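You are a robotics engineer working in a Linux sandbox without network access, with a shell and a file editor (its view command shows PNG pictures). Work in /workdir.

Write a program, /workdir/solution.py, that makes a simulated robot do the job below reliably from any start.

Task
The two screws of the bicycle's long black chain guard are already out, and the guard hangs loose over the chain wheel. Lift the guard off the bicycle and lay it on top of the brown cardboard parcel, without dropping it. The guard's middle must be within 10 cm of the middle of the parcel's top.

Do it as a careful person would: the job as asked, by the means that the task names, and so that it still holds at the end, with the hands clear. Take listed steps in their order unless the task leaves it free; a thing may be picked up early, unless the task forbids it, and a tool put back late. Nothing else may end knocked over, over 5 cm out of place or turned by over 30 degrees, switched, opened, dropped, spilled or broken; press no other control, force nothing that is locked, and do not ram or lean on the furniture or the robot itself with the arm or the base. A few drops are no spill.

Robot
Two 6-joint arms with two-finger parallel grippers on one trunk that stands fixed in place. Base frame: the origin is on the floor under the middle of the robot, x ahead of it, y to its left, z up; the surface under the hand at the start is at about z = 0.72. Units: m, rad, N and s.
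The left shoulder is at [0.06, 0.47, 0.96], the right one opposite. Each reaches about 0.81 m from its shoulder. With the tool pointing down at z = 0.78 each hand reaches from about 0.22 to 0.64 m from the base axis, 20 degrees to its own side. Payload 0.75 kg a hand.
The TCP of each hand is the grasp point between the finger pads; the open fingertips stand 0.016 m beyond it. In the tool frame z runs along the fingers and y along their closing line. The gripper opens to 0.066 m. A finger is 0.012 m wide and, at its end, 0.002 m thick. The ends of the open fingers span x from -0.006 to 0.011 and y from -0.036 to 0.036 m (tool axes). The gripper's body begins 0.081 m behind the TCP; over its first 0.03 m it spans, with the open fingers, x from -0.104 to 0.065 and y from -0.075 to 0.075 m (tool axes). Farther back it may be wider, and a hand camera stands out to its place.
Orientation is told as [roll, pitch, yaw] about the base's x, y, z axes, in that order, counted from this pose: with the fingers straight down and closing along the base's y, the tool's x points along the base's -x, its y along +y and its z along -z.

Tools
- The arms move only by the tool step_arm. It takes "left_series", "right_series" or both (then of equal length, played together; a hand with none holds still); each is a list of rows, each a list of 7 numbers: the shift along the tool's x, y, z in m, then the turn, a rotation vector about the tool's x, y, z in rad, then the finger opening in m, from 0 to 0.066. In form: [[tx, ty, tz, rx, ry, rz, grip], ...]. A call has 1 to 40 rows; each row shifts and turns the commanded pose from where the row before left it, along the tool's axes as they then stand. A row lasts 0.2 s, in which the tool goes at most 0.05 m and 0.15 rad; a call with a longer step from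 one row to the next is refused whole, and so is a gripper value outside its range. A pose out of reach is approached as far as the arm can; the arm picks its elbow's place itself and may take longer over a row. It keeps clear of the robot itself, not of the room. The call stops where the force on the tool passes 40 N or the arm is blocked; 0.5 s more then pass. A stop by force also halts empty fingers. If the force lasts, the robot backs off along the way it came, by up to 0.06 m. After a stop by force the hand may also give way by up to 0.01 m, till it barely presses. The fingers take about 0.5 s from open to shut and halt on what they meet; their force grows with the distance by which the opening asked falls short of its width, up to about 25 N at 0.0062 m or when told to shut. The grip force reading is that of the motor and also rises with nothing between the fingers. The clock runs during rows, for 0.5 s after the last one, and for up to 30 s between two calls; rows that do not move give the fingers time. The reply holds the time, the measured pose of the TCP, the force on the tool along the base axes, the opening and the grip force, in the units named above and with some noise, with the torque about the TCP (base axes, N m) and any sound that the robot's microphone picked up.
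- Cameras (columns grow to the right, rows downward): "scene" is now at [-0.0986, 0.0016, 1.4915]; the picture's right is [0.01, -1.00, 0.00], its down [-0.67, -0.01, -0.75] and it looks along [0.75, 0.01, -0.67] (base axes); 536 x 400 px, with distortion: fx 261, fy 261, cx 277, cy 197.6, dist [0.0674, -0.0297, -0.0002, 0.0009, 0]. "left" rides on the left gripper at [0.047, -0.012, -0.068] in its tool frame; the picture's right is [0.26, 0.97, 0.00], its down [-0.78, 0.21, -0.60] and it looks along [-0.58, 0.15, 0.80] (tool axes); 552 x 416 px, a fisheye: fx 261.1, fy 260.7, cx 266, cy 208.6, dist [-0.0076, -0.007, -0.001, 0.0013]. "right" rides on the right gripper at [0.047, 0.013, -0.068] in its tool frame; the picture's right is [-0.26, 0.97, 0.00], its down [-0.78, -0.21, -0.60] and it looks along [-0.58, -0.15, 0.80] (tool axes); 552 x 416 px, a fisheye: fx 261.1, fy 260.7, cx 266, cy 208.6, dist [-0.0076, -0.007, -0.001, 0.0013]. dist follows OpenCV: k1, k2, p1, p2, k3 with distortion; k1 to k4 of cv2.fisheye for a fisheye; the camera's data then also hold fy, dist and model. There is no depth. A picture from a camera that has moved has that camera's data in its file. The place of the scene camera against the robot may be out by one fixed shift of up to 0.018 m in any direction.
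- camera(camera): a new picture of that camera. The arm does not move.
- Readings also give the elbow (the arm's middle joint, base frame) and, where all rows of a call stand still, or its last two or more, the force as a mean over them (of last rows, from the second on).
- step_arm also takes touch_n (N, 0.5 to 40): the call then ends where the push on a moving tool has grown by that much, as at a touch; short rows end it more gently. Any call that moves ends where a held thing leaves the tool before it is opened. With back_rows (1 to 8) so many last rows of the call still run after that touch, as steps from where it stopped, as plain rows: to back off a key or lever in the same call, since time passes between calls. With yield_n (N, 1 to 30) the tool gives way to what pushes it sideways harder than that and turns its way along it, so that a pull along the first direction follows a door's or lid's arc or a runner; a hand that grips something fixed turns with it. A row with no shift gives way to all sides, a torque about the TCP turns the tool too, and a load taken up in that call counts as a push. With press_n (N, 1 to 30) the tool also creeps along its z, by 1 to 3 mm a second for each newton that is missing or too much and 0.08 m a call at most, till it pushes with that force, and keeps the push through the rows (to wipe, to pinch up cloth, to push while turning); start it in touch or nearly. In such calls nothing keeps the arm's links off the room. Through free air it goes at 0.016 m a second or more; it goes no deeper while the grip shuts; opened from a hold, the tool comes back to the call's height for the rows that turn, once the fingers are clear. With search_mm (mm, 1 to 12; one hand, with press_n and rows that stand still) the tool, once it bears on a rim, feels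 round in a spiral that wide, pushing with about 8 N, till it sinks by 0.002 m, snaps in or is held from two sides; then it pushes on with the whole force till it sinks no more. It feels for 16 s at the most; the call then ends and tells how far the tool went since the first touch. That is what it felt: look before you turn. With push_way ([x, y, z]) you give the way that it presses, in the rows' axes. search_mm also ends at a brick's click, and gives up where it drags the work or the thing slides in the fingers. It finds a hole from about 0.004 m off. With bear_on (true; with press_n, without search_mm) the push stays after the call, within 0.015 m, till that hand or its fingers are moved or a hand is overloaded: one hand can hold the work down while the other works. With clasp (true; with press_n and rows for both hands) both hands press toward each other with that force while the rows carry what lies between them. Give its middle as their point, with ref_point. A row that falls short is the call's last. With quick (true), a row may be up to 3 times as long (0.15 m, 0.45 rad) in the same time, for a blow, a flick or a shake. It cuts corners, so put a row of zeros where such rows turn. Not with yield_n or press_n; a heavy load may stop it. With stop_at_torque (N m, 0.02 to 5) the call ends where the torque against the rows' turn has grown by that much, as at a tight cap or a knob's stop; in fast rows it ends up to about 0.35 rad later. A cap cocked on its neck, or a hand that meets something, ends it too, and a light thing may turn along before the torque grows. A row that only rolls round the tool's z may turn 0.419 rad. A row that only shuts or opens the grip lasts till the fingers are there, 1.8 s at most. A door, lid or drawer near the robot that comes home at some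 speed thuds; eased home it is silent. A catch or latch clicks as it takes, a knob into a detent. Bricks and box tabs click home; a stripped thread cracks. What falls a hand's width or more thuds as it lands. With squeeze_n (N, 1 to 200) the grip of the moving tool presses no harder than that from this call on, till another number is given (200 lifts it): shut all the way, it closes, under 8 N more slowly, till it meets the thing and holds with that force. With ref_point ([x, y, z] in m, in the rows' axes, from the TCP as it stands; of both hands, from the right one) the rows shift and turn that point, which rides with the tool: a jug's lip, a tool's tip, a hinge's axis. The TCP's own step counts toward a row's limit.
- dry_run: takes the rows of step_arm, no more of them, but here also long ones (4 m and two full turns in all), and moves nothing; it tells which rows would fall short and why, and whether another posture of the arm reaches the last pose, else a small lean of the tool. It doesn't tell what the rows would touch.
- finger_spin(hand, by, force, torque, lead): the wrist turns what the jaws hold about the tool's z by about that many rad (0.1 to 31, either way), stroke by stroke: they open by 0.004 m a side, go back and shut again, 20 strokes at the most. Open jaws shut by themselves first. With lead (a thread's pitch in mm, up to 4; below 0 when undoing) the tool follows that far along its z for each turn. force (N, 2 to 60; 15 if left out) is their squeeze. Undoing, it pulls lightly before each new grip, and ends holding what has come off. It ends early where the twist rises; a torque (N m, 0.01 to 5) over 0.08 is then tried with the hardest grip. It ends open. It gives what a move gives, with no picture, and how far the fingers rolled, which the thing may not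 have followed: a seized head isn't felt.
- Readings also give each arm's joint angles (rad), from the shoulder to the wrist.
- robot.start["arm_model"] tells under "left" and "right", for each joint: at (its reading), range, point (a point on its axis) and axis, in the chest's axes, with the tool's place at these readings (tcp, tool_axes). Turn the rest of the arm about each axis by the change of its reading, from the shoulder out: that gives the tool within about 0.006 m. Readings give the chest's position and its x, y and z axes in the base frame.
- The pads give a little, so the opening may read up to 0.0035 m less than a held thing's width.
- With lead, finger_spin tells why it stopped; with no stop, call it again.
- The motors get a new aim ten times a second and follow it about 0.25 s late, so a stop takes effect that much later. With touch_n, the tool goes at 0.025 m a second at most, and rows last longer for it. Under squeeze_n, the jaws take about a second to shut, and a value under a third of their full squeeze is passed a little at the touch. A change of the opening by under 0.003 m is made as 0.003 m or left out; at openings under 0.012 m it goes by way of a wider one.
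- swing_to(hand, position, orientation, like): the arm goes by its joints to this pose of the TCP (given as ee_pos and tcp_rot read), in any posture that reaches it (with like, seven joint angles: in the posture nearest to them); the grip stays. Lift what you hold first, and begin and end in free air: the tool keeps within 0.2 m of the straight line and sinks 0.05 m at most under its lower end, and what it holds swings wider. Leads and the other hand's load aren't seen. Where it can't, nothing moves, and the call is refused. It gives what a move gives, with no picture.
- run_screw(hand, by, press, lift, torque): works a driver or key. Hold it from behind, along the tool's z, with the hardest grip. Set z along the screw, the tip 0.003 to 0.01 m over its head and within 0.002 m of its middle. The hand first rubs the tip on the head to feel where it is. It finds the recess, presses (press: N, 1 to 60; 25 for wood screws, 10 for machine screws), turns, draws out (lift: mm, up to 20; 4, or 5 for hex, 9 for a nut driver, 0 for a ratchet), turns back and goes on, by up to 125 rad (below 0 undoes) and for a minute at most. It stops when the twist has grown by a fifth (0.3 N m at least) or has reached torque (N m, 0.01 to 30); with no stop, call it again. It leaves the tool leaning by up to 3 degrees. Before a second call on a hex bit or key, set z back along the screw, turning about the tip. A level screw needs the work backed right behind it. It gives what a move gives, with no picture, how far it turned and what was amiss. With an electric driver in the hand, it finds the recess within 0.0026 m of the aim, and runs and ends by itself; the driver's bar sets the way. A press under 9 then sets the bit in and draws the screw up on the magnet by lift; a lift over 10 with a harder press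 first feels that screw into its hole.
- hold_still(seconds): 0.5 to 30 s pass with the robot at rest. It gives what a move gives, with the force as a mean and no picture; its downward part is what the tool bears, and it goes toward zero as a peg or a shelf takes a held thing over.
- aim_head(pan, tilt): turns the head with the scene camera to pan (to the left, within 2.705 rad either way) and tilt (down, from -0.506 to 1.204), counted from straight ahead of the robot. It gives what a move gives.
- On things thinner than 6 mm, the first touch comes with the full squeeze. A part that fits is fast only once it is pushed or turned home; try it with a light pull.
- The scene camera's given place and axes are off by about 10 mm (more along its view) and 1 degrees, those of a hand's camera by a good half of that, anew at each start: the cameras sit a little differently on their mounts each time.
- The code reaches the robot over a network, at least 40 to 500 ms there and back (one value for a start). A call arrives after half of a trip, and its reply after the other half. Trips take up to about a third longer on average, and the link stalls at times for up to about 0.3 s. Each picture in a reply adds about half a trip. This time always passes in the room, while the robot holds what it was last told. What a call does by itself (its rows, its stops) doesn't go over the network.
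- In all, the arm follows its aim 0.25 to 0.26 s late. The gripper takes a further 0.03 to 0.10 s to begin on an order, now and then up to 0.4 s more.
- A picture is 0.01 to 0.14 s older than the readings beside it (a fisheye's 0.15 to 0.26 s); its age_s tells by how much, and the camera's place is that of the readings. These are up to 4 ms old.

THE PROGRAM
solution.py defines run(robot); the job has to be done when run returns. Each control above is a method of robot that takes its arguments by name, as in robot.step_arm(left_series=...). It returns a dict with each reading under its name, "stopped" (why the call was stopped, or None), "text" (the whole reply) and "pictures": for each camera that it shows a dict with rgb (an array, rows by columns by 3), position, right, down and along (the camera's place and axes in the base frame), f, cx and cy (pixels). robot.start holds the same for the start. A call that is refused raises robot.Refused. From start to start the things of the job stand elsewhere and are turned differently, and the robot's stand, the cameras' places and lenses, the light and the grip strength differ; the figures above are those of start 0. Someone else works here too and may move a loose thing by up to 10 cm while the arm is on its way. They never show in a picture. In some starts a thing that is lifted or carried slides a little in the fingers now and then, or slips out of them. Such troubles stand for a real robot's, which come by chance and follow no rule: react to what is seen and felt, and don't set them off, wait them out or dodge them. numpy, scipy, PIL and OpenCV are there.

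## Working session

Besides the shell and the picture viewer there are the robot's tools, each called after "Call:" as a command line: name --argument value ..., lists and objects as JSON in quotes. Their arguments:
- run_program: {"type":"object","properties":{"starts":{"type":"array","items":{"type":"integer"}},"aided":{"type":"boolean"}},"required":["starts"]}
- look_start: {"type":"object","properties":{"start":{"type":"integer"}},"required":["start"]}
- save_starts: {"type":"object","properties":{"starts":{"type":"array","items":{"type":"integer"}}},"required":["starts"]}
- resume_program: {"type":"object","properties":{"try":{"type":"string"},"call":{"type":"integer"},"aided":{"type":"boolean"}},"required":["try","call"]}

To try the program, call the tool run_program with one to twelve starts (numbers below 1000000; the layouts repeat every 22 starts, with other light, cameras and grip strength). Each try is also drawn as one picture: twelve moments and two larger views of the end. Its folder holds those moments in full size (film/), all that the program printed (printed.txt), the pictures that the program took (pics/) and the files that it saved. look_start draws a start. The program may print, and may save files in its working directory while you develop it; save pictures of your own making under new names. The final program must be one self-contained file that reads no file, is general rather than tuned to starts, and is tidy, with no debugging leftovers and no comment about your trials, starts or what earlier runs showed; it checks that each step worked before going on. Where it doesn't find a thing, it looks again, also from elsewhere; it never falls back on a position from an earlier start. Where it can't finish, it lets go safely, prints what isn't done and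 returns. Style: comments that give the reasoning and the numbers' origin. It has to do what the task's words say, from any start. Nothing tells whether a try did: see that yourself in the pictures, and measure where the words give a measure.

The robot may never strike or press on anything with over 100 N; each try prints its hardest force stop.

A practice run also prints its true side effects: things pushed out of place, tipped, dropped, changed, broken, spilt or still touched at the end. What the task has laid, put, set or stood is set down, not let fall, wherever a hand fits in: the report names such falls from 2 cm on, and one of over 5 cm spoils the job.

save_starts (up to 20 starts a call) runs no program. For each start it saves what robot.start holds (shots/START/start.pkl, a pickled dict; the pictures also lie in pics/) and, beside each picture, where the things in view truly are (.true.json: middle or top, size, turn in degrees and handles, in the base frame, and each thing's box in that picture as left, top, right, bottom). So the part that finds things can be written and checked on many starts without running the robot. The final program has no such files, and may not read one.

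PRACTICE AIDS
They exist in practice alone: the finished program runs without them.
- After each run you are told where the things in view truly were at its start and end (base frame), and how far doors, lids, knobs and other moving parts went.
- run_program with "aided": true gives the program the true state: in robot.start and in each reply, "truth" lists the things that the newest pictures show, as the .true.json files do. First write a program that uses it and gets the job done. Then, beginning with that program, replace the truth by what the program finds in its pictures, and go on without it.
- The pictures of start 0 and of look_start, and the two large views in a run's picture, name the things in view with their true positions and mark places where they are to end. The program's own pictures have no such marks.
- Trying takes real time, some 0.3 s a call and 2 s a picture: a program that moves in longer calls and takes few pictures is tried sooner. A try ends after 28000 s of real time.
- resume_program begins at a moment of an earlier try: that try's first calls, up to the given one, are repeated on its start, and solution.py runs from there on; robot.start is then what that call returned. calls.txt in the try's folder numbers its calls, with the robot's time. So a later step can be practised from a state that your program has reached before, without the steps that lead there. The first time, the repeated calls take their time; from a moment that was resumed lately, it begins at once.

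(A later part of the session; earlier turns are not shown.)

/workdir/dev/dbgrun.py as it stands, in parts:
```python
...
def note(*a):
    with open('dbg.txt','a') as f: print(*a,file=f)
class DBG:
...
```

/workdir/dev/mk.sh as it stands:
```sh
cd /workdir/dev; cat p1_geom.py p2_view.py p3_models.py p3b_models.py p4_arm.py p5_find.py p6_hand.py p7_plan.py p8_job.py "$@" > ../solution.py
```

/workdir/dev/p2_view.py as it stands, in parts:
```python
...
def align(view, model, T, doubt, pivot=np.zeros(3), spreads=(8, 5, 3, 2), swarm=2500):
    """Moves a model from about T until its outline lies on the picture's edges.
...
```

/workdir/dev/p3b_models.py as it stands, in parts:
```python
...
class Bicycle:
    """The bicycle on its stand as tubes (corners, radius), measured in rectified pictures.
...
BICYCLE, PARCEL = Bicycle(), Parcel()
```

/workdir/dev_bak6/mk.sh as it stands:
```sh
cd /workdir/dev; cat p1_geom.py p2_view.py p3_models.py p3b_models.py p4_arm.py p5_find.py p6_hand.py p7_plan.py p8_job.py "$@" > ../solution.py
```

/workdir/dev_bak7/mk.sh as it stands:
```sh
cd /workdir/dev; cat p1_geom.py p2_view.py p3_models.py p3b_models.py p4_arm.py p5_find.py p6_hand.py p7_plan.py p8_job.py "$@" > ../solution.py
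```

View /workdir/runs/110_start712/film.png

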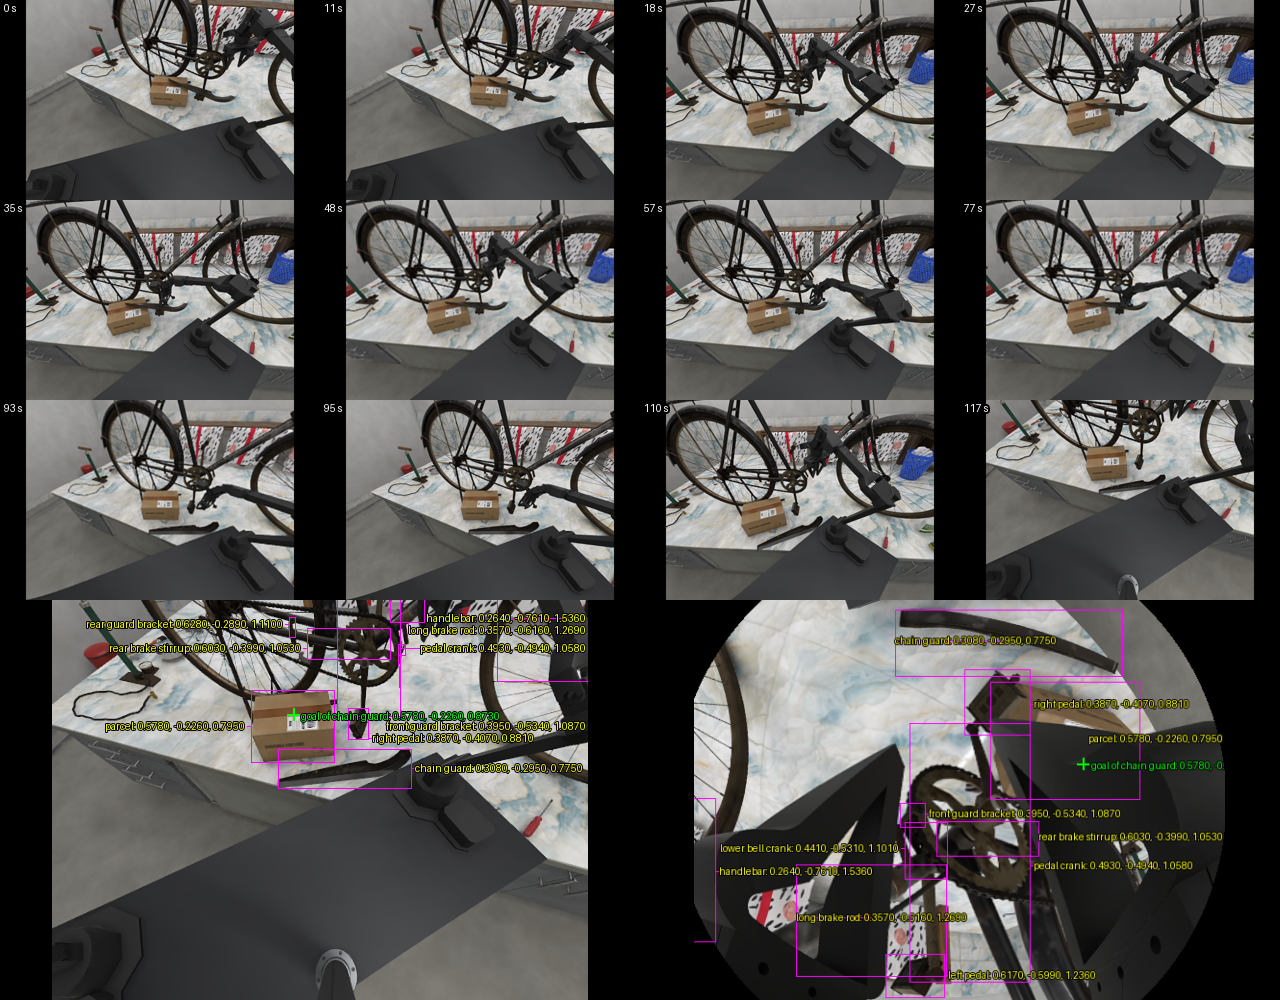

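```bash
cd /workdir/dev; sh mk.sh dbgrun.py; python3 -c "print([k for k in range(780,860) if k%22 in (7,8)])"
```

```text
[799, 800, 821, 822, 843, 844]
```

Call:
run_program --starts '[799,800,821,822,843,844]'

```text
start 799: the program ran to its end; ended at 176 s after 76 calls; force stops 0; side effects: none; picture: runs/111_start799/film.png
truly, at the start (base frame, m): chain guard middle [0.624, 0.162, 1.022], turned -47.0 degrees; parcel middle [0.685, -0.166, 0.795], turned -137.0 degrees; bicycle stand middle [0.411, 0.453, 0.887], turned to -0.0 degrees (shut 0.0, open 72.0); brown rag middle [0.467, 0.345, 0.735], its own corners [[0.486, 0.395, 0.721], [0.418, 0.438, 0.72], [0.439, 0.34, 0.721], [0.545, 0.351, 0.722]], 25% lying open; short screw middle [0.585, 0.376, 0.724], turned -15.0 degrees; brass valve nut middle [0.591, 0.427, 0.723], turned -35.0 degrees; stand catch middle [0.317, 0.432, 1.092], turned to -0.0 degrees (shut 0.0, open 90.0); pliers handle middle [0.637, 0.335, 0.729], turned to -0.0 degrees (shut -13.0, open 22.0); combination pliers middle [0.651, 0.36, 0.728], turned -45.0 degrees; rear sprocket middle [0.366, 0.433, 1.112], turned to -2.3 degrees (shut 0.0, open 360.0); rear wheel middle [0.399, 0.466, 1.112], turned to 0.0 degrees (shut 0.0, open 360.0); right pedal middle [0.552, 0.102, 0.942], turned to 0.0 degrees (shut 0.0, open 360.0)
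truly, at the end (base frame, m): chain guard middle [0.649, -0.146, 0.885], turned 135.0 degrees; parcel middle [0.685, -0.166, 0.795], turned -137.0 degrees; stand catch middle [0.317, 0.432, 1.092], turned to -0.0 degrees (shut 0.0, open 90.0); rear sprocket middle [0.366, 0.432, 1.112], turned to -3.5 degrees (shut 0.0, open 360.0); rear wheel middle [0.399, 0.466, 1.112], turned to 0.0 degrees (shut 0.0, open 360.0); rear guard bracket middle [0.539, 0.238, 1.11], turned to -0.0 degrees (shut 0.0, open 0.0); bicycle stand middle [0.411, 0.453, 0.887], turned to -0.0 degrees (shut 0.0, open 72.0); rear brake stirrup middle [0.649, 0.213, 1.053], slid to -0.0 (shut 0.0, open 0.004); right pedal middle [0.553, 0.101, 0.941], turned to 0.0 degrees (shut 0.0, open 360.0)
truly, parts that move: bicycle stand turns from 0 (shut) to 72 (open) degrees: -0 at the start, -0 to -0 on the way, -0 at the end; stand catch turns from 0 (shut) to 90 (open) degrees: -0 at the start, -0 to -0 on the way, -0 at the end; pliers handle turns from -13 (shut) to 22 (open) degrees: -0 at the start, -0 to -0 on the way, -0 at the end; rear sprocket turns from 0 (shut) to 360 (open) degrees: -2.3 at the start, -3.5 to -2.3 on the way, -3.5 at the end; rear wheel turns from 0 (shut) to 360 (open) degrees: 0 at the start, 0 to 0 on the way, 0 at the end; right pedal turns from 0 (shut) to 360 (open) degrees: 0 at the start, 0 to 0 on the way, 0 at the end; rear guard bracket turns from 0 (shut) to 0 (open) degrees: 0 at the start, 0 to 0 on the way, -0 at the end; rear brake stirrup slides from 0 (shut) to 4 (open) mm: -0 at the start, -0 to -0 on the way, -0 at the end
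The guard lies on the parcel.

start 800: the program ran to its end; ended at 138 s after 73 calls; force stops 0; side effects: none; picture: runs/111_start800/film.png
truly, at the start (base frame, m): chain guard middle [0.452, -0.411, 0.905], turned -146.0 degrees; parcel middle [0.578, -0.226, 0.795], turned -111.0 degrees; front guard bracket middle [0.395, -0.534, 1.087], turned to -0.0 degrees (shut 0.0, open 0.0); long brake rod middle [0.357, -0.616, 1.269], slid to -0.0 (shut -0.001, open 0.005); pedal crank middle [0.493, -0.494, 1.058], turned to -54.6 degrees (shut 0.0, open 360.0); right pedal middle [0.387, -0.407, 0.88], turned to 56.1 degrees (shut 0.0, open 360.0); rear brake stirrup middle [0.603, -0.399, 1.053], slid to -0.0 (shut 0.0, open 0.004); left pedal middle [0.617, -0.599, 1.236], turned to 0.4 degrees (shut 0.0, open 360.0); upper bell crank middle [0.259, -0.715, 1.423], turned to -0.0 degrees (shut -3.0, open 15.0); rear guard bracket middle [0.628, -0.289, 1.11], turned to -0.0 degrees (shut 0.0, open 0.0); front brake stirrup middle [0.171, -0.8, 1.406], slid to -0.0 (shut 0.0, open 0.004); bicycle middle [0.663, -0.343, 1.34], turned -135.0 degrees
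truly, at the end (base frame, m): chain guard middle [0.58, -0.181, 0.885], turned -171.0 degrees; parcel middle [0.578, -0.226, 0.795], turned -111.0 degrees; front guard bracket middle [0.395, -0.534, 1.087], turned to -0.0 degrees (shut 0.0, open 0.0); long brake rod middle [0.358, -0.617, 1.269], slid to -0.0 (shut -0.001, open 0.005); pedal crank middle [0.493, -0.495, 1.058], turned to -54.5 degrees (shut 0.0, open 360.0); right pedal middle [0.387, -0.408, 0.881], turned to 56.0 degrees (shut 0.0, open 360.0); rear brake stirrup middle [0.603, -0.4, 1.053], slid to -0.0 (shut 0.0, open 0.004); left pedal middle [0.618, -0.6, 1.235], turned to 0.4 degrees (shut 0.0, open 360.0); bicycle middle [0.664, -0.344, 1.339], turned -135.0 degrees
truly, parts that move: front guard bracket turns from 0 (shut) to 0 (open) degrees: -0 at the start, -0 to -0 on the way, -0 at the end; long brake rod slides from -1 (shut) to 5 (open) mm: -0 at the start, -0 to -0 on the way, -0 at the end; pedal crank turns from 0 (shut) to 360 (open) degrees: -54.6 at the start, -54.6 to -54.5 on the way, -54.5 at the end; right pedal turns from 0 (shut) to 360 (open) degrees: 56.1 at the start, 56 to 56.1 on the way, 56 at the end; rear brake stirrup slides from 0 (shut) to 4 (open) mm: -0 at the start, -0 to -0 on the way, -0 at the end; left pedal turns from 0 (shut) to 360 (open) degrees: 0.4 at the start, 0.4 to 0.4 on the way, 0.4 at the end; upper bell crank turns from -3 (shut) to 15 (open) degrees: -0 at the start, -0 to -0 on the way, -0 at the end; rear guard bracket turns from 0 (shut) to 0 (open) degrees: -0 at the start, -0 to -0 on the way, -0 at the end
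Setback: the parcel is out of reach
Setback: the parcel is out of reach
The guard lies on the parcel.

start 821: the program ran to its end; ended at 170 s after 79 calls; force stops 0; side effects: none; picture: runs/111_start821/film.png
truly, at the start (base frame, m): chain guard middle [0.624, 0.162, 1.022], turned -47.0 degrees; parcel middle [0.685, -0.166, 0.795], turned -137.0 degrees; bicycle stand middle [0.411, 0.453, 0.887], turned to -0.0 degrees (shut 0.0, open 72.0); brown rag middle [0.467, 0.345, 0.735], its own corners [[0.486, 0.395, 0.721], [0.418, 0.438, 0.72], [0.439, 0.34, 0.721], [0.545, 0.351, 0.722]], 25% lying open; short screw middle [0.585, 0.376, 0.724], turned -15.0 degrees; stand catch middle [0.317, 0.432, 1.092], turned to -0.0 degrees (shut 0.0, open 90.0); pliers handle middle [0.637, 0.335, 0.729], turned to -0.0 degrees (shut -13.0, open 22.0); combination pliers middle [0.651, 0.36, 0.728], turned -45.0 degrees; rear sprocket middle [0.366, 0.433, 1.112], turned to -2.3 degrees (shut 0.0, open 360.0); rear wheel middle [0.399, 0.466, 1.112], turned to 0.0 degrees (shut 0.0, open 360.0); right pedal middle [0.552, 0.102, 0.942], turned to 0.0 degrees (shut 0.0, open 360.0)
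truly, at the end (base frame, m): chain guard middle [0.659, -0.146, 0.885], turned 136.0 degrees; parcel middle [0.685, -0.166, 0.795], turned -137.0 degrees; rear sprocket middle [0.366, 0.432, 1.112], turned to -3.4 degrees (shut 0.0, open 360.0); rear wheel middle [0.399, 0.466, 1.112], turned to 0.0 degrees (shut 0.0, open 360.0); rear guard bracket middle [0.539, 0.238, 1.11], turned to -0.0 degrees (shut 0.0, open 0.0); bicycle stand middle [0.411, 0.453, 0.887], turned to -0.0 degrees (shut 0.0, open 72.0); rear brake stirrup middle [0.649, 0.213, 1.053], slid to -0.0 (shut 0.0, open 0.004); right pedal middle [0.552, 0.101, 0.941], turned to 0.0 degrees (shut 0.0, open 360.0)
truly, parts that move: bicycle stand turns from 0 (shut) to 72 (open) degrees: -0 at the start, -0 to -0 on the way, -0 at the end; stand catch turns from 0 (shut) to 90 (open) degrees: -0 at the start, -0 to -0 on the way, -0 at the end; pliers handle turns from -13 (shut) to 22 (open) degrees: -0 at the start, -0 to -0 on the way, -0 at the end; rear sprocket turns from 0 (shut) to 360 (open) degrees: -2.3 at the start, -3.4 to -2.3 on the way, -3.4 at the end; rear wheel turns from 0 (shut) to 360 (open) degrees: 0 at the start, 0 to 0 on the way, 0 at the end; right pedal turns from 0 (shut) to 360 (open) degrees: 0 at the start, 0 to 0 on the way, 0 at the end; rear guard bracket turns from 0 (shut) to 0 (open) degrees: 0 at the start, 0 to 0 on the way, -0 at the end; rear brake stirrup slides from 0 (shut) to 4 (open) mm: -0 at the start, -0 to -0 on the way, -0 at the end
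The guard lies on the parcel.

start 822: the program ran to its end; ended at 90 s after 45 calls; force stops 0; side effects: none; picture: runs/111_start822/film.png
truly, at the start (base frame, m): chain guard middle [0.452, -0.411, 0.905], turned -146.0 degrees; parcel middle [0.578, -0.226, 0.795], turned -111.0 degrees; front guard bracket middle [0.395, -0.534, 1.087], turned to -0.0 degrees (shut 0.0, open 0.0); long brake rod middle [0.357, -0.616, 1.269], slid to -0.0 (shut -0.001, open 0.005); pedal crank middle [0.493, -0.494, 1.058], turned to -54.6 degrees (shut 0.0, open 360.0); right pedal middle [0.387, -0.407, 0.88], turned to 56.1 degrees (shut 0.0, open 360.0); rear brake stirrup middle [0.603, -0.399, 1.053], slid to -0.0 (shut 0.0, open 0.004); left pedal middle [0.617, -0.599, 1.236], turned to 0.4 degrees (shut 0.0, open 360.0); upper bell crank middle [0.259, -0.715, 1.423], turned to -0.0 degrees (shut -3.0, open 15.0); rear guard bracket middle [0.628, -0.289, 1.11], turned to -0.0 degrees (shut 0.0, open 0.0); bicycle middle [0.663, -0.343, 1.34], turned -135.0 degrees
truly, at the end (base frame, m): chain guard middle [0.594, -0.197, 0.885], turned -122.0 degrees; parcel middle [0.578, -0.226, 0.795], turned -111.0 degrees; long brake rod middle [0.357, -0.616, 1.269], slid to -0.0 (shut -0.001, open 0.005); front guard bracket middle [0.395, -0.534, 1.087], turned to -0.0 degrees (shut 0.0, open 0.0); pedal crank middle [0.493, -0.494, 1.058], turned to -54.6 degrees (shut 0.0, open 360.0); upper bell crank middle [0.259, -0.715, 1.423], turned to -0.0 degrees (shut -3.0, open 15.0); right pedal middle [0.387, -0.407, 0.881], turned to 56.0 degrees (shut 0.0, open 360.0); left pedal middle [0.618, -0.599, 1.236], turned to 0.4 degrees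 (shut 0.0, open 360.0); rear brake stirrup middle [0.603, -0.399, 1.053], slid to -0.0 (shut 0.0, open 0.004); rear guard bracket middle [0.629, -0.289, 1.11], turned to -0.0 degrees (shut 0.0, open 0.0); handlebar middle [0.264, -0.761, 1.536], turned to -42.0 degrees (shut -62.0, open 62.0)
truly, parts that move: front guard bracket turns from 0 (shut) to 0 (open) degrees: -0 at the start, -0 to -0 on the way, -0 at the end; long brake rod slides from -1 (shut) to 5 (open) mm: -0 at the start, -0 to -0 on the way, -0 at the end; pedal crank turns from 0 (shut) to 360 (open) degrees: -54.6 at the start, -54.6 to -54.6 on the way, -54.6 at the end; right pedal turns from 0 (shut) to 360 (open) degrees: 56.1 at the start, 56 to 56.1 on the way, 56 at the end; rear brake stirrup slides from 0 (shut) to 4 (open) mm: -0 at the start, -0 to -0 on the way, -0 at the end; left pedal turns from 0 (shut) to 360 (open) degrees: 0.4 at the start, 0.4 to 0.4 on the way, 0.4 at the end; upper bell crank turns from -3 (shut) to 15 (open) degrees: -0 at the start, -0 to -0 on the way, -0 at the end; rear guard bracket turns from 0 (shut) to 0 (open) degrees: -0 at the start, -0 to -0 on the way, -0 at the end
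The guard lies on the parcel.

start 843: the program ran to its end; ended at 108 s after 41 calls; force stops 0; side effects: none; picture: runs/111_start843/film.png
truly, at the start (base frame, m): chain guard middle [0.624, 0.162, 1.022], turned -47.0 degrees; parcel middle [0.685, -0.166, 0.795], turned -137.0 degrees; bicycle stand middle [0.411, 0.453, 0.887], turned to -0.0 degrees (shut 0.0, open 72.0); brown rag middle [0.467, 0.345, 0.735], its own corners [[0.486, 0.395, 0.721], [0.418, 0.438, 0.72], [0.439, 0.34, 0.721], [0.545, 0.351, 0.722]], 25% lying open; short screw middle [0.585, 0.376, 0.724], turned -15.0 degrees; stand catch middle [0.317, 0.432, 1.092], turned to -0.0 degrees (shut 0.0, open 90.0); pliers handle middle [0.637, 0.335, 0.729], turned to -0.0 degrees (shut -13.0, open 22.0); combination pliers middle [0.651, 0.36, 0.728], turned -45.0 degrees; rear sprocket middle [0.366, 0.433, 1.112], turned to -2.3 degrees (shut 0.0, open 360.0); rear wheel middle [0.399, 0.466, 1.112], turned to 0.0 degrees (shut 0.0, open 360.0); right pedal middle [0.552, 0.102, 0.942], turned to 0.0 degrees (shut 0.0, open 360.0)
truly, at the end (base frame, m): chain guard middle [0.624, 0.162, 1.022], turned -47.0 degrees; parcel middle [0.685, -0.166, 0.795], turned -137.0 degrees; stand catch middle [0.317, 0.432, 1.092], turned to -0.0 degrees (shut 0.0, open 90.0); rear sprocket middle [0.366, 0.433, 1.112], turned to -2.3 degrees (shut 0.0, open 360.0); rear wheel middle [0.399, 0.466, 1.112], turned to 0.0 degrees (shut 0.0, open 360.0); rear guard bracket middle [0.539, 0.238, 1.11], turned to 0.0 degrees (shut 0.0, open 0.0); bicycle stand middle [0.411, 0.453, 0.887], turned to -0.0 degrees (shut 0.0, open 72.0)
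truly, parts that move: bicycle stand turns from 0 (shut) to 72 (open) degrees: -0 at the start, -0 to -0 on the way, -0 at the end; stand catch turns from 0 (shut) to 90 (open) degrees: -0 at the start, -0 to -0 on the way, -0 at the end; pliers handle turns from -13 (shut) to 22 (open) degrees: -0 at the start, -0 to -0 on the way, -0 at the end; rear sprocket turns from 0 (shut) to 360 (open) degrees: -2.3 at the start, -2.3 to -2.3 on the way, -2.3 at the end; rear wheel turns from 0 (shut) to 360 (open) degrees: 0 at the start, 0 to 0 on the way, 0 at the end; right pedal turns from 0 (shut) to 360 (open) degrees: 0 at the start, 0 to 0 on the way, 0 at the end; rear guard bracket turns from 0 (shut) to 0 (open) degrees: 0 at the start, 0 to 0 on the way, 0 at the end; rear brake stirrup slides from 0 (shut) to 4 (open) mm: -0 at the start, -0 to -0 on the way, -0 at the end
Setback: the bicycle has been moved
Setback: the bicycle has been moved
Setback: the bicycle has been moved
Setback: the bicycle has been moved
Setback: the bicycle has been moved
Setback: the bicycle has been moved
Not done: the guard was not seen lying on the parcel.

start 844: the program ran to its end; ended at 100 s after 46 calls; force stops 0; side effects: none; picture: runs/111_start844/film.png
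truly, at the start (base frame, m): chain guard middle [0.452, -0.411, 0.905], turned -146.0 degrees; parcel middle [0.578, -0.226, 0.795], turned -111.0 degrees; front guard bracket middle [0.395, -0.534, 1.087], turned to -0.0 degrees (shut 0.0, open 0.0); lower bell crank middle [0.441, -0.531, 1.101], turned to -0.0 degrees (shut -1.0, open 5.0); long brake rod middle [0.357, -0.616, 1.269], slid to -0.0 (shut -0.001, open 0.005); pedal crank middle [0.493, -0.494, 1.058], turned to -54.6 degrees (shut 0.0, open 360.0); right pedal middle [0.387, -0.407, 0.88], turned to 56.1 degrees (shut 0.0, open 360.0); rear brake stirrup middle [0.603, -0.399, 1.053], slid to -0.0 (shut 0.0, open 0.004); left pedal middle [0.617, -0.599, 1.236], turned to 0.4 degrees (shut 0.0, open 360.0); upper bell crank middle [0.259, -0.715, 1.423], turned to -0.0 degrees (shut -3.0, open 15.0); rear guard bracket middle [0.628, -0.289, 1.11], turned to -0.0 degrees (shut 0.0, open 0.0); front brake stirrup middle [0.171, -0.8, 1.406], slid to -0.0 (shut 0.0, open 0.004); bicycle middle [0.663, -0.343, 1.34], turned -135.0 degrees
truly, at the end (base frame, m): chain guard middle [0.573, -0.178, 0.885], turned -131.0 degrees; parcel middle [0.578, -0.226, 0.795], turned -111.0 degrees; front guard bracket middle [0.396, -0.535, 1.087], turned to -0.0 degrees (shut 0.0, open 0.0); long brake rod middle [0.358, -0.617, 1.269], slid to -0.0 (shut -0.001, open 0.005); pedal crank middle [0.494, -0.495, 1.058], turned to -54.9 degrees (shut 0.0, open 360.0); right pedal middle [0.387, -0.408, 0.881], turned to 56.6 degrees (shut 0.0, open 360.0); rear brake stirrup middle [0.604, -0.4, 1.053], slid to -0.0 (shut 0.0, open 0.004); left pedal middle [0.619, -0.599, 1.235], turned to 0.4 degrees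 (shut 0.0, open 360.0); rear guard bracket middle [0.629, -0.29, 1.11], turned to -0.0 degrees (shut 0.0, open 0.0); bicycle middle [0.664, -0.344, 1.339], turned -135.0 degrees
truly, parts that move: front guard bracket turns from 0 (shut) to 0 (open) degrees: -0 at the start, -0 to -0 on the way, -0 at the end; lower bell crank turns from -1 (shut) to 5 (open) degrees: -0 at the start, -0 to -0 on the way, -0 at the end; long brake rod slides from -1 (shut) to 5 (open) mm: -0 at the start, -0 to -0 on the way, -0 at the end; pedal crank turns from 0 (shut) to 360 (open) degrees: -54.6 at the start, -54.9 to -54.6 on the way, -54.9 at the end; right pedal turns from 0 (shut) to 360 (open) degrees: 56.1 at the start, 56.1 to 56.6 on the way, 56.6 at the end; rear brake stirrup slides from 0 (shut) to 4 (open) mm: -0 at the start, -0 to -0 on the way, -0 at the end; left pedal turns from 0 (shut) to 360 (open) degrees: 0.4 at the start, 0.4 to 0.4 on the way, 0.4 at the end; upper bell crank turns from -3 (shut) to 15 (open) degrees: -0 at the start, -0 to -0 on the way, -0 at the end
The guard lies on the parcel.
```

```bash
cd /workdir/runs; cut -c1-130 111_start843/dbg.txt; cat 111_start843/calls.txt | awk '{printf "%s:%s ", $1,$4}'; echo; ls 111_start843/pics | tr '\n' ' '; echo; cut -c1-130 111_start800/dbg.txt
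```

```text
[0] survey [ 641  161 1049] [ 728 -183] s2.00 z-0.29 cr221
pick left E 51 [7.2 9.6]
way m0.022 0/23/40 -> 0/18/40 sp2
SETBACK the bicycle has been moved
[1] survey [ 641  161 1050] [ 726 -182] s2.00 z-0.29 cr221
pick left E 51 [8.3 9.6]
SETBACK the bicycle has been moved
[2] survey [ 640  161 1050] [ 727 -182] s2.00 z-0.29 cr221
pick left E 51 [9.2 9.3]
SETBACK the bicycle has been moved
[3] survey [ 641  161 1049] [ 727 -182] s2.00 z-0.29 cr221
pick left E 23 [ 9.5 10.3]
SETBACK the bicycle has been moved
[4] survey [ 641  162 1049] [ 727 -182] s2.00 z-0.29 cr221
pick left E 51 [10.2 10.3]
SETBACK the bicycle has been moved
[5] survey [ 641  161 1049] [ 727 -182] s2.00 z-0.29 cr221
pick left E 23 [10.2 11.2]
SETBACK the bicycle has been moved
1:camera 2:step_arm 3:step_arm 4:step_arm 5:camera 6:camera 7:step_arm 8:aim_head 9:camera 10:step_arm 11:step_arm 12:camera 13:camera 14:step_arm 15:aim_head 16:camera 17:step_arm 18:step_arm 19:camera 20:camera 21:step_arm 22:aim_head 23:camera 24:step_arm 25:step_arm 26:camera 27:camera 28:step_arm 29:aim_head 30:camera 31:step_arm 32:step_arm 33:camera 34:camera 35:step_arm 36:aim_head 37:camera 38:step_arm 39:step_arm 40:camera 41:step_arm 
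000_left.json 000_left.png 000_right.json 000_right.png 000_scene.json 000_scene.png 001_scene.json 001_scene.png 006_scene.json 006_scene.png 007_scene.json 007_scene.png 011_scene.json 011_scene.png 015_scene.json 015_scene.png 016_scene.json 016_scene.png 020_scene.json 020_scene.png 024_scene.json 024_scene.png 025_scene.json 025_scene.png 029_scene.json 029_scene.png 033_scene.json 033_scene.png 034_scene.json 034_scene.png 038_scene.json 038_scene.png 042_scene.json 042_scene.png 043_scene.json 043_scene.png 047_scene.json 047_scene.png 051_scene.json 051_scene.png 
[0] survey [ 479 -425  896] [ 596 -226] s1.55 z-1.00 cr140
pick right F 76 [11.   2.9  3.3  3.9  3.4  3.1]
[1] see 0.60 90,75,-108
[2] see 0.89 97,57,-131
[3] see 0.76 85,103,-79
[4] see 0.82 91,101,-109
[5] see 0.84 61,57,-47
 in [ 1 -1  1] [0 0 0] w34
shut 0.0027
#29 lay
[6] hold 0.94 44,53,-13 z-40,-3,92
[7] parcel 1.00 [ 0.586 -0.209  0.87 ] tilt0
cost inf
SETBACK the parcel is out of reach
#34 lay
[8] hold 0.92 43,53,-13 z-40,-3,92
[9] parcel 1.00 [ 0.585 -0.207  0.87 ] tilt0
cost 3.8
place c3.8 at[20 20 15] roll180 yaw120
[10] parcel 1.00 [ 0.584 -0.207  0.87 ] tilt0
[11] hold 0.93 43,53,-12 z-39,-3,92
SETBACK the parcel is out of reach
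#44 lay
[12] hold 0.94 43,53,-12 z-39,-3,92
[13] parcel 1.00 [ 0.587 -0.204  0.87 ] tilt0
cost 3.2
place c3.2 at[20 20 15] roll180 yaw120
[14] parcel 1.00 [ 0.586 -0.203  0.87 ] tilt0
[15] hold 0.83 43,53,-12 z-41,-2,91
place c3.4 at[20 20 15] roll180 yaw120
way m0.033 12/12/14 -> -8/16/64 sp-33
 [1 2 5] [ 1 -1  1] w4
 [-2  1 -1] [0 0 0] w34
 [-1  1  0] [0 0 0] w34
[16] left 0.60 64,51,-47
gap 0.023
 [0 0 0] [0 0 0] w34
[17] survey [ 570 -154  901] [ 584 -210] s1.41 z-1.00 cr140
```

```bash
cd /workdir/dev; cat p2_view.py; cat vm.py
```

```text
# ---------------------------------------------------------------- pictures

BINS = 16                                   # directions of an edge's bright side


class View:
    """One picture, its lens, and maps of its edges."""

    def __init__(self, picture):
        self.lens, self.fisheye = picture, picture.get("model") == "fisheye"
        frame = np.column_stack([picture["right"], picture["down"], picture["along"]])
        self.place = pose(Rotation.from_matrix(frame).as_matrix(), picture["position"])
        rgb = np.asarray(picture["rgb"], np.float32)
        self.height, self.width = rgb.shape[:2]
        self.usable = np.zeros(rgb.shape[:2], np.uint8)
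        self.usable[2:-2, 2:-2] = 1
        if self.fisheye:                        # its picture is black beyond 285 px
            v, u = np.indices(rgb.shape[:2])
            self.usable[np.hypot(u - picture["cx"], v - picture["cy"]) > 278] = 0
        # The counter is white marble, so the brightest tenth gives exposure and colour cast.
        grey = rgb.mean(2)
        white = rgb[grey >= np.percentile(grey[self.usable > 0], 90)].mean(0)
        self.colour = cv2.GaussianBlur(rgb / (white + 1), (0, 0), 1.0)
        self.grey = self.colour.mean(2)
        # Cardboard: red exceeds blue by 0.11 to 0.17 of the sum, and green lies half way.
        red, green, blue = np.moveaxis(self.colour, -1, 0)
        warmth = (red - blue) / (3 * self.grey + 0.05)
        self.cardboard = (np.clip((warmth - 0.05) / 0.04, 0, 1) * (self.grey > 0.24)
                          * (np.abs(green - 0.55 * red - 0.45 * blue) < 0.27 * (red - blue)))
        # Gold on black: a spot, under 30 px wide, that is warmer than all around it.
        spots = cv2.morphologyEx(cv2.GaussianBlur(red - blue, (0, 0), 2), cv2.MORPH_TOPHAT, np.ones((31, 31)))
        self.gold = cv2.GaussianBlur(np.clip(spots / 0.06, 0, 1), (0, 0), 3)
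        # The root lifts the weak edges between black parts.
        lifted = np.sqrt(self.grey + 0.01)
        self.slope = [cv2.Sobel(lifted, cv2.CV_32F, *d, scale=1 / 8) for d in ((1, 0), (0, 1))]
        self.fields = {}

    @property
    def eye(self):
        return self.place[:3, 3]

    def project(self, points):
        """Pixels of base-frame points; what the lens cannot see lands far outside."""
        k = self.lens["dist"]
        x, y, z = np.moveaxis((points - self.eye) @ self.place[:3, :3], -1, 0)
        if self.fisheye:
            r = np.hypot(x, y) + 1e-9
            angle = np.minimum(np.arctan2(r, z), 1.5)
            a2 = angle * angle
            gain = angle * (1 + a2 * (k[0] + a2 * (k[1] + a2 * (k[2] + a2 * k[3])))) / r
            u, v = x * gain, y * gain
        else:
            z = np.maximum(z, 1e-3)
            x, y = x / z, y / z
            r2 = np.minimum(x * x + y * y, 2.5)     # the polynomial folds back farther out
            gain = 1 + r2 * (k[0] + r2 * (k[1] + r2 * k[4]))
            u = x * gain + 2 * k[2] * x * y + k[3] * (r2 + 2 * x * x)
            v = y * gain + 2 * k[3] * x * y + k[2] * (r2 + 2 * y * y)
        return np.stack([self.lens["f"] * u + self.lens["cx"],
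                         self.lens["fy"] * v + self.lens["cy"]], -1)

    def rays(self, pixels):
        """Base-frame directions of pixels."""
        lens = self.lens
        K = np.array([[lens["f"], 0, lens["cx"]], [0, lens["fy"], lens["cy"]], [0, 0, 1]])
        model = cv2.fisheye if self.fisheye else cv2
        flat = model.undistortPoints(np.asarray(pixels, float).reshape(-1, 1, 2), K,
                                     np.asarray(lens["dist"], float))[:, 0]
        return unit(np.column_stack([flat, np.ones(len(flat))])) @ self.place[:3, :3].T

    def cell(self, pixels):
        """Row and column of pixels; those outside fall on the unusable border."""
        return (np.clip(pixels[..., 1] + 0.5, 0, self.height - 1).astype(int),
                np.clip(pixels[..., 0] + 0.5, 0, self.width - 1).astype(int))

    def sees(self, points):
        return self.usable[self.cell(self.project(points))] > 0

    def bright(self, points):
        """The share of points that lie on something too bright to be black paint."""
        cells = self.cell(self.project(points))
        return (np.clip((self.grey[cells] - 0.45) * 5, 0, 1) * self.usable[cells]).mean(-1)

    def hide_balls(self, balls):
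        """Marks balls, given as rows (x, y, z, radius), as blocking the view."""
        for ball, at in zip(balls, self.project(balls[:, :3])):
            x, y, z = (ball[:3] - self.eye) @ self.place[:3, :3]
            if z > 0 and np.abs(at).max() < 2000:
                size = self.lens["f"] * ball[3] / np.linalg.norm([x, y, z])
                cv2.circle(self.usable, tuple(map(int, at)), int(size), 0, -1)
        self.fields = {}

    def hide(self, points, margin):
        """Marks the hull of these points, widened by margin (px), as blocking the view."""
        hull = cv2.convexHull(np.clip(self.project(points), -3000, 3000).astype(np.int32))
        cv2.fillConvexPoly(self.usable, hull, 0)
        cv2.polylines(self.usable, [hull], True, 0, 2 * margin)
        self.fields = {}

    def field(self, spread):
        """Per direction: how well an edge within about `spread` px supports an outline."""
        if not self.fields:
            gx, gy = self.slope
            size = np.hypot(gx, gy) + 1e-9
            v, u = np.indices(size.shape, np.float32)
            crest = np.ones(size.shape, bool)
            for side in (1, -1):
                crest &= size >= cv2.remap(size, u + side * gx / size, v + side * gy / size,
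                                           cv2.INTER_LINEAR)
            # Saturating at a step of some 4 % of white makes faint and strong edges count alike.
            strength = crest * self.usable * size ** 2 / (size ** 2 + 0.014 ** 2)
            bearing = np.arctan2(gy, gx)
            lobes = np.array([strength * np.exp(12 * (np.cos(bearing - b * 2 * np.pi / BINS) - 1))
                              for b in range(BINS)], np.float32)
            # The background is mostly, but not always, the brighter side.
            self.fields[0] = lobes + 0.6 * np.roll(lobes, BINS // 2, 0)
        if spread not in self.fields:
            lobes = np.array([cv2.GaussianBlur(m, (0, 0), spread) for m in self.fields[0]])
            lobes = np.minimum(lobes * spread * 2.5, 1)
            lobes -= 0.7 * lobes.mean(0)            # clutter fits every direction, so none
            lobes[:, self.usable == 0] = 0.15       # hidden parts speak neither for nor against
            self.fields[spread] = lobes
        return self.fields[spread]


def edge_strip(corners, outward, step):
    """Rows (point, direction, outward direction) along an edge of a model."""
    points, ahead = along(corners, step)
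    out = outward(points, ahead) if callable(outward) else np.broadcast_to(outward, points.shape)
    return np.stack([points, ahead, out], 1)


def outline(view, edges, T):
    """Pixels, outward normals and pixels per metre of model edges at one pose or a stack."""
    at = view.project(apply(T, edges[:, 0]))
    ahead = view.project(apply(T, edges[:, 0] + 1e-3 * edges[:, 1])) - at
    out = view.project(apply(T, edges[:, 0] + 1e-3 * edges[:, 2])) - at
    normal = unit(ahead[..., ::-1] * [1, -1])
    normal *= np.where((normal * out).sum(-1, keepdims=True) < 0, -1, 1)
    return at, normal, 1e3 * np.linalg.norm(ahead, axis=-1)


def bin_of(normal):
    return np.round(np.arctan2(normal[..., 1], normal[..., 0]) * BINS / 2 / np.pi).astype(int) % BINS


def thinned(view, edges, T, count):
    """At most `count` edge points in sight, spread evenly over the picture."""
    at, _, scale = outline(view, edges, T)
    run = np.cumsum(scale * view.usable[view.cell(at)])
    if not run.any():
        return edges[:0]
    return edges[np.unique(np.searchsorted(run, (np.arange(count) + 0.5) * run[-1] / count))]


def leverage(view, edges, T, pivot):
    """Outline, and how many pixels each point moves outward per unit of each step of T."""
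    at, normal, _ = outline(view, edges, T)
    moved = view.project(apply(nudged(T, 1e-4 * np.eye(6), pivot), edges[:, 0]))
    return at, normal, ((moved - at) * normal).sum(-1).T / 1e-4


def nearest_edges(view, at, normal, reach):
    """Offset (px) along each normal of the best edge within reach, and its weight."""
    offsets = np.arange(-reach - 1, reach + 1.01, 0.5)
    tangent = normal[:, ::-1] * [1, -1]
    grid = (at[:, None, None] + offsets[:, None, None] * normal[:, None, None]
            + np.arange(-2, 3)[:, None] * tangent[:, None, None])
    gx, gy = (map_coordinates(s, [grid[..., 1], grid[..., 0]], order=1).mean(2) for s in view.slope)
    across = gx * normal[:, :1] + gy * normal[:, 1:]
    size = np.abs(across)
    before, peak, after = size[:, :-2], size[:, 1:-1], size[:, 2:]
    weight = (peak ** 2 / (peak ** 2 + 0.01 ** 2) * (peak >= before) * (peak >= after)
              * (peak / (np.hypot(gx, gy)[:, 1:-1] + 1e-9)) ** 8
              * np.where(across[:, 1:-1] > 0, 1, 0.7) * np.exp(-(offsets[1:-1] / reach) ** 2))
    best = np.arange(len(at)), weight.argmax(1)
    fine = 0.25 * (after - before)[best] / ((2 * peak - before - after)[best] + 1e-9)
    return offsets[1:-1][best[1]] + np.clip(fine, -0.25, 0.25), weight[best] * view.usable[view.cell(at)]


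def align(view, model, T, doubt, pivot=np.zeros(3), spreads=(8, 5, 3, 2), swarm=2500):
    """Moves a model from about T until its outline lies on the picture's edges.

    `doubt` holds the standard deviations of T (shift, turn about pivot; own axes). A swarm
    of poses is narrowed on ever sharper edge maps, which gets past the bicycle's many false
    edges; least squares then gives the last fraction of a pixel. Returns the pose and the
    share of the outline that edges bear out.
    """
    doubt, pivot = np.asarray(doubt, float), np.asarray(pivot, float)
    prior = np.diag(doubt ** -2.0)
    chance = np.random.default_rng(0)
    steps = chance.normal(size=(3 * swarm, 6)) * doubt
    steps[0] = 0
    best = steps[0]
    for spread in np.repeat(spreads, 2):
        now = nudged(T, best, pivot)
        edges = thinned(view, model.edges(apply(inverse(now), view.eye)), now, 110)
        if len(edges) < 12:
            return T, 0.0
        _, normal, lever = leverage(view, edges, now, pivot)
        poses = nudged(T, steps, pivot)
        cells = view.cell(view.project(apply(poses, edges[:, 0])))
        merit = view.field(spread)[(bin_of(normal), *cells)].mean(1)
        merit -= model.misfit(view, poses) + 0.004 * ((steps / doubt) ** 2).sum(1)
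        leaders = steps[np.argsort(-merit)[:swarm // 40]]
        best = leaders[0]
        # Offspring scatter such that their outlines move by about the present spread.
        scatter = np.linalg.inv(lever.T @ lever / len(lever) / (0.4 * spread) ** 2 + 4 * prior)
        steps = np.vstack([leaders, np.repeat(leaders, 40, 0)
                           + chance.normal(size=(40 * len(leaders), 6)) @ np.linalg.cholesky(scatter).T])
    for reach in (4, 3, 3, 2, 2, 2):
        now = nudged(T, best, pivot)
        edges = thinned(view, model.edges(apply(inverse(now), view.eye)), now, 250)
        if len(edges) < 12:
            return T, 0.0
        at, normal, lever = leverage(view, edges, now, pivot)
        offset, weight = nearest_edges(view, at, normal, reach)
        # Neighbouring points err together, so each counts as if it were 3 px uncertain.
        trust = lever.T * weight / (1 + (2 * offset / reach) ** 2) / 3.0 ** 2
        best = best + np.linalg.solve(trust @ lever + prior, trust @ offset - prior @ best)
    # A short piece of outline fits almost anywhere; the guard's is 180 px or more from the head
    # and 420 px or more from a hand.
    length = 6 * len(np.unique(np.round(at / 6), axis=0)) / (420 if view.fisheye else 180)
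    return nudged(T, best, pivot), np.mean((weight > 0.25) & (np.abs(offset) < 1.5)) * min(length, 1)


def align_turned(view, model, T, doubt, pivot, axis):
    """Like align, for a thing that may also have swung far about an axis (its own frame)."""
    seen, support = align(view, model, T, doubt, pivot)
    if support > 0.7:
        return seen, support
    fits = [align(view, model, nudged(T, np.r_[0, 0, 0, angle * axis], pivot), 2 * np.asarray(doubt), pivot, swarm=800)
            for angle in np.arange(-0.9, 1, 0.3)]
    other = max(fits, key=lambda fit: fit[1])
    return other if other[1] > support + 0.1 else (seen, support)

from data import *
import sys,glob
ims=[]
for a in sys.argv[1:]:
    r,s,idx=a.split(':');L=pickle.load(open(f'../runs/{int(r):03d}_start{s}/log.pkl','rb'))
    for i in map(int,idx.split(',')):
        h,lens,place,us,N=L[i][:5];v=View(lens);v.place=place;m=L[i][5] if len(L[i])>5 else 'guard';m={'guard':GUARD,'lit':LIT_GUARD,'parcel':PARCEL,'bike':BICYCLE}[m]
        ims.append(draw(v,[(apply(N,m.edges(apply(inverse(N),v.eye))[::2,0]),(0,255,0))] if N is not None else [],mask=False,text=f'{s}:{i} {h if isinstance(h,str) else ""}'))
save(mont(ims,min(3,len(ims)),(520,392)))
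```

```bash
cd /workdir/dev; cat > xb.py <<'E'
_fb=find_bicycle
def find_bicycle(view,last=None):
    r=_fb(view,last)
    if last is not None:
        T,s=align(view, BICYCLE, last, [0.005] * 3 + [0.01] * 3, Bicycle.CRANK, (3, 2), 400)
        DBG.LOG.append(('still',view.lens,view.place,view.usable.copy(),last,'bike'));note(f'[{len(DBG.LOG)-1}] still {s:.2f}',np.round(1000*last[:2,3]))
    if r is not last:
        s=align(view, BICYCLE, r, [0.03, 0.03, 0.012, 0.015, 0.015, 0.05], Bicycle.CRANK, swarm=1200)[1]
        DBG.LOG.append(('new',view.lens,view.place,view.usable.copy(),r,'bike'));note(f'[{len(DBG.LOG)-1}] new {s:.2f}',np.round(1000*r[:2,3]),round(np.degrees(np.arctan2(r[1,0],r[0,0])),1))
    pickle.dump(DBG.LOG,open('log.pkl','wb'))
    return r
DBG.ROUNDS=1
E
sh mk.sh dbgrun.py xb.py
```

```text
(no output)
```

Call:
run_program --starts '[843,712]' --aided true

```text
start 843: the program ran to its end; ended at 186 s after 92 calls; force stops 0; side effects: none; picture: runs/112_start843/film.png
truly, at the start (base frame, m): chain guard middle [0.624, 0.162, 1.022], turned -47.0 degrees; parcel middle [0.685, -0.166, 0.795], turned -137.0 degrees; bicycle stand middle [0.411, 0.453, 0.887], turned to -0.0 degrees (shut 0.0, open 72.0); brown rag middle [0.467, 0.345, 0.735], its own corners [[0.486, 0.395, 0.721], [0.418, 0.438, 0.72], [0.439, 0.34, 0.721], [0.545, 0.351, 0.722]], 25% lying open; short screw middle [0.585, 0.376, 0.724], turned -15.0 degrees; stand catch middle [0.317, 0.432, 1.092], turned to -0.0 degrees (shut 0.0, open 90.0); pliers handle middle [0.637, 0.335, 0.729], turned to -0.0 degrees (shut -13.0, open 22.0); combination pliers middle [0.651, 0.36, 0.728], turned -45.0 degrees; rear sprocket middle [0.366, 0.433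, 1.112], turned to -2.3 degrees (shut 0.0, open 360.0); rear wheel middle [0.399, 0.466, 1.112], turned to 0.0 degrees (shut 0.0, open 360.0); right pedal middle [0.552, 0.102, 0.942], turned to 0.0 degrees (shut 0.0, open 360.0)
truly, at the end (base frame, m): chain guard middle [0.648, -0.155, 0.885], turned 138.0 degrees; parcel middle [0.685, -0.166, 0.795], turned -137.0 degrees; rear sprocket middle [0.366, 0.432, 1.112], turned to -3.5 degrees (shut 0.0, open 360.0); rear wheel middle [0.399, 0.466, 1.112], turned to 0.0 degrees (shut 0.0, open 360.0); rear guard bracket middle [0.539, 0.238, 1.11], turned to -0.0 degrees (shut 0.0, open 0.0); bicycle stand middle [0.411, 0.453, 0.887], turned to -0.0 degrees (shut 0.0, open 72.0); rear brake stirrup middle [0.649, 0.213, 1.053], slid to -0.0 (shut 0.0, open 0.004); right pedal middle [0.553, 0.101, 0.941], turned to 0.0 degrees (shut 0.0, open 360.0)
truly, parts that move: bicycle stand turns from 0 (shut) to 72 (open) degrees: -0 at the start, -0 to -0 on the way, -0 at the end; stand catch turns from 0 (shut) to 90 (open) degrees: -0 at the start, -0 to -0 on the way, -0 at the end; pliers handle turns from -13 (shut) to 22 (open) degrees: -0 at the start, -0 to -0 on the way, -0 at the end; rear sprocket turns from 0 (shut) to 360 (open) degrees: -2.3 at the start, -3.5 to -2.3 on the way, -3.5 at the end; rear wheel turns from 0 (shut) to 360 (open) degrees: 0 at the start, 0 to 0 on the way, 0 at the end; right pedal turns from 0 (shut) to 360 (open) degrees: 0 at the start, 0 to 0 on the way, 0 at the end; rear guard bracket turns from 0 (shut) to 0 (open) degrees: 0 at the start, 0 to 0 on the way, -0 at the end; rear brake stirrup slides from 0 (shut) to 4 (open) mm: -0 at the start, -0 to -0 on the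 way, -0 at the end
Not done: the guard was not seen lying on the parcel.

start 712: the program ran to its end; ended at 17 s after 5 calls; force stops 0; side effects: none; picture: runs/112_start712/film.png
truly, at the start (base frame, m): chain guard middle [0.452, -0.411, 0.905], turned -146.0 degrees; parcel middle [0.578, -0.226, 0.795], turned -111.0 degrees; front guard bracket middle [0.395, -0.534, 1.087], turned to -0.0 degrees (shut 0.0, open 0.0); long brake rod middle [0.357, -0.616, 1.269], slid to -0.0 (shut -0.001, open 0.005); pedal crank middle [0.493, -0.494, 1.058], turned to -54.6 degrees (shut 0.0, open 360.0); right pedal middle [0.387, -0.407, 0.88], turned to 56.1 degrees (shut 0.0, open 360.0); rear brake stirrup middle [0.603, -0.399, 1.053], slid to -0.0 (shut 0.0, open 0.004); left pedal middle [0.617, -0.599, 1.236], turned to 0.4 degrees (shut 0.0, open 360.0); rear guard bracket middle [0.628, -0.289, 1.11], turned to -0.0 degrees (shut 0.0, open 0.0); bicycle middle [0.663, -0.343, 1.34], turned -135.0 degrees
truly, at the end (base frame, m): chain guard middle [0.452, -0.411, 0.905], turned -146.0 degrees; parcel middle [0.578, -0.226, 0.795], turned -111.0 degrees; front guard bracket middle [0.395, -0.534, 1.087], turned to -0.0 degrees (shut 0.0, open 0.0); long brake rod middle [0.357, -0.616, 1.269], slid to -0.0 (shut -0.001, open 0.005); pedal crank middle [0.493, -0.494, 1.058], turned to -54.6 degrees (shut 0.0, open 360.0); right pedal middle [0.387, -0.407, 0.88], turned to 56.1 degrees (shut 0.0, open 360.0); rear brake stirrup middle [0.603, -0.399, 1.053], slid to -0.0 (shut 0.0, open 0.004); left pedal middle [0.617, -0.599, 1.236], turned to 0.4 degrees (shut 0.0, open 360.0); rear guard bracket middle [0.628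, -0.289, 1.11], turned to -0.0 degrees (shut 0.0, open 0.0); bicycle middle [0.663, -0.343, 1.34], turned -135.0 degrees
truly, parts that move: front guard bracket turns from 0 (shut) to 0 (open) degrees: -0 at the start, -0 to -0 on the way, -0 at the end; long brake rod slides from -1 (shut) to 5 (open) mm: -0 at the start, -0 to -0 on the way, -0 at the end; pedal crank turns from 0 (shut) to 360 (open) degrees: -54.6 at the start, -54.6 to -54.6 on the way, -54.6 at the end; right pedal turns from 0 (shut) to 360 (open) degrees: 56.1 at the start, 56.1 to 56.1 on the way, 56.1 at the end; rear brake stirrup slides from 0 (shut) to 4 (open) mm: -0 at the start, -0 to -0 on the way, -0 at the end; left pedal turns from 0 (shut) to 360 (open) degrees: 0.4 at the start, 0.4 to 0.4 on the way, 0.4 at the end; rear guard bracket turns from 0 (shut) to 0 (open) degrees: -0 at the start, -0 to -0 on the way, -0 at the end
Setback: the bicycle has been moved
Not done: the guard was not seen lying on the parcel.
```

```bash
cd /workdir/runs; cut -c1-130 112_start843/dbg.txt 112_start712/dbg.txt
```

```text
[0] new 0.67 [754. 108.] -45.2
[1] survey [ 641  161 1049] [ 728 -183] s2.00 z-0.29 cr221
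pick left E 51 [7.2 9.5]
[2] still 0.49 [754. 108.]
[3] still 0.51 [754. 108.]
[4] still 0.46 [754. 108.]
[5] see 0.84 16,111,111
[6] see 0.88 -7,87,99
[7] see 0.82 12,84,25
[8] see 0.83 32,59,13
 in [0 0 1] [0 0 0] w58 [ 624  162 1022] -47 106 [0.865, 1.178] cr-1.0
#22 grip
shut 0.0433
 [-2 -5 -8] [ 1  1 -1] w36 [ 624  162 1039] -49 116 [0.899, 1.179] cr-1.5
 [-3 -8 -6] [ 0  0 -1] w35 [ 625  162 1042] -49 118 [0.905, 1.178] cr-1.5
 [-3 -5  0] [ 1  0 -1] w36 [ 630  157 1059] -50 120 [0.936, 1.183] cr-1.5
 [3 5 2] [-1  0  1] w32 [ 644  152 1069] -47 123 [0.9, 1.237] cr-1.5
 [5 9 2] [0 0 1] w32 [ 640  151 1084] -48 125 [0.918, 1.25] cr-1.5
 [2 5 2] [ 0 -1  0] w32 [ 623  131 1083] -49 125 [0.915, 1.252] cr-1.5
 [-1  3  6] [0 0 0] w32 [ 602  111 1086] -48 124 [0.918, 1.255] cr-1.5
#39 lay
[9] hold 0.74 44,64,-0 z55,-84,-2
[10] parcel 1.00 [ 0.695 -0.159  0.87 ] tilt0
cost inf
#43 hand_over
meet 2.5 4 [[0.97, -0.1, -0.22], [0.13, 0.98, 0.14], [0.2, -0.16, 0.97], [0.41, 0.03, 1.2]]
[11] hold 0.92 44,64,1 z42,-91,-0
[12] see 0.73 49,-90,109
[13] see 0.84 41,-114,110
[14] see 0.68 30,-55,40
 in [0 0 0] [0 0 0] w40 [ 404   23 1197] 6 15 [1.129, 1.265] cr-1.5
shut 0.0027
[15] hold 0.55 28,-1,17 z-1,100,-1
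cost 4.1
place c4.1 at[-20  20  42] roll140 yaw96
[16] parcel 1.00 [ 0.696 -0.159  0.87 ] tilt0
[17] hold 0.91 32,-20,19 z6,100,3
place c3.2 at[ 0 20 42] roll140 yaw96
 [ 0  0 -5] [0 0 0] w3 [ 652 -150  921] 138 139 [0.871, 0.971] cr-1.5
 [0 1 2] [0 0 0] w40 [ 652 -149  906] 139 158 [0.87, 0.941] cr-1.5
 [-1  2  0] [0 0 0] w40 [ 645 -157  885] 138 180 [0.87, 0.901] cr-1.5
[18] left 0.66 34,-21,27
gap 0.008
 [ 2 -2  4] [ 1 -1  0] w40 [ 649 -153  885] 139 180 [0.87, 0.901] cr-1.5
 [-1  0 -2] [0 0 0] w40 [ 648 -155  885] 138 180 [0.87, 0.901] cr-1.5
[19] left 0.41 32,-8,30
gap 0.007
 [0 0 0] [0 0 0] w40 [ 648 -155  885] 138 180 [0.87, 0.901] cr-1.5
[0] new 0.69 [ 514. -520.] -133.3
[1] survey [ 493 -464  892] [ 605 -240] s1.54 z-0.99 cr134
pick right F 111 [ 6.   3.9 11.9 12.   3.1  3.7]
[2] still 0.46 [ 514. -520.]
[3] new 0.72 [ 520. -522.] -133.2
SETBACK the bicycle has been moved
```

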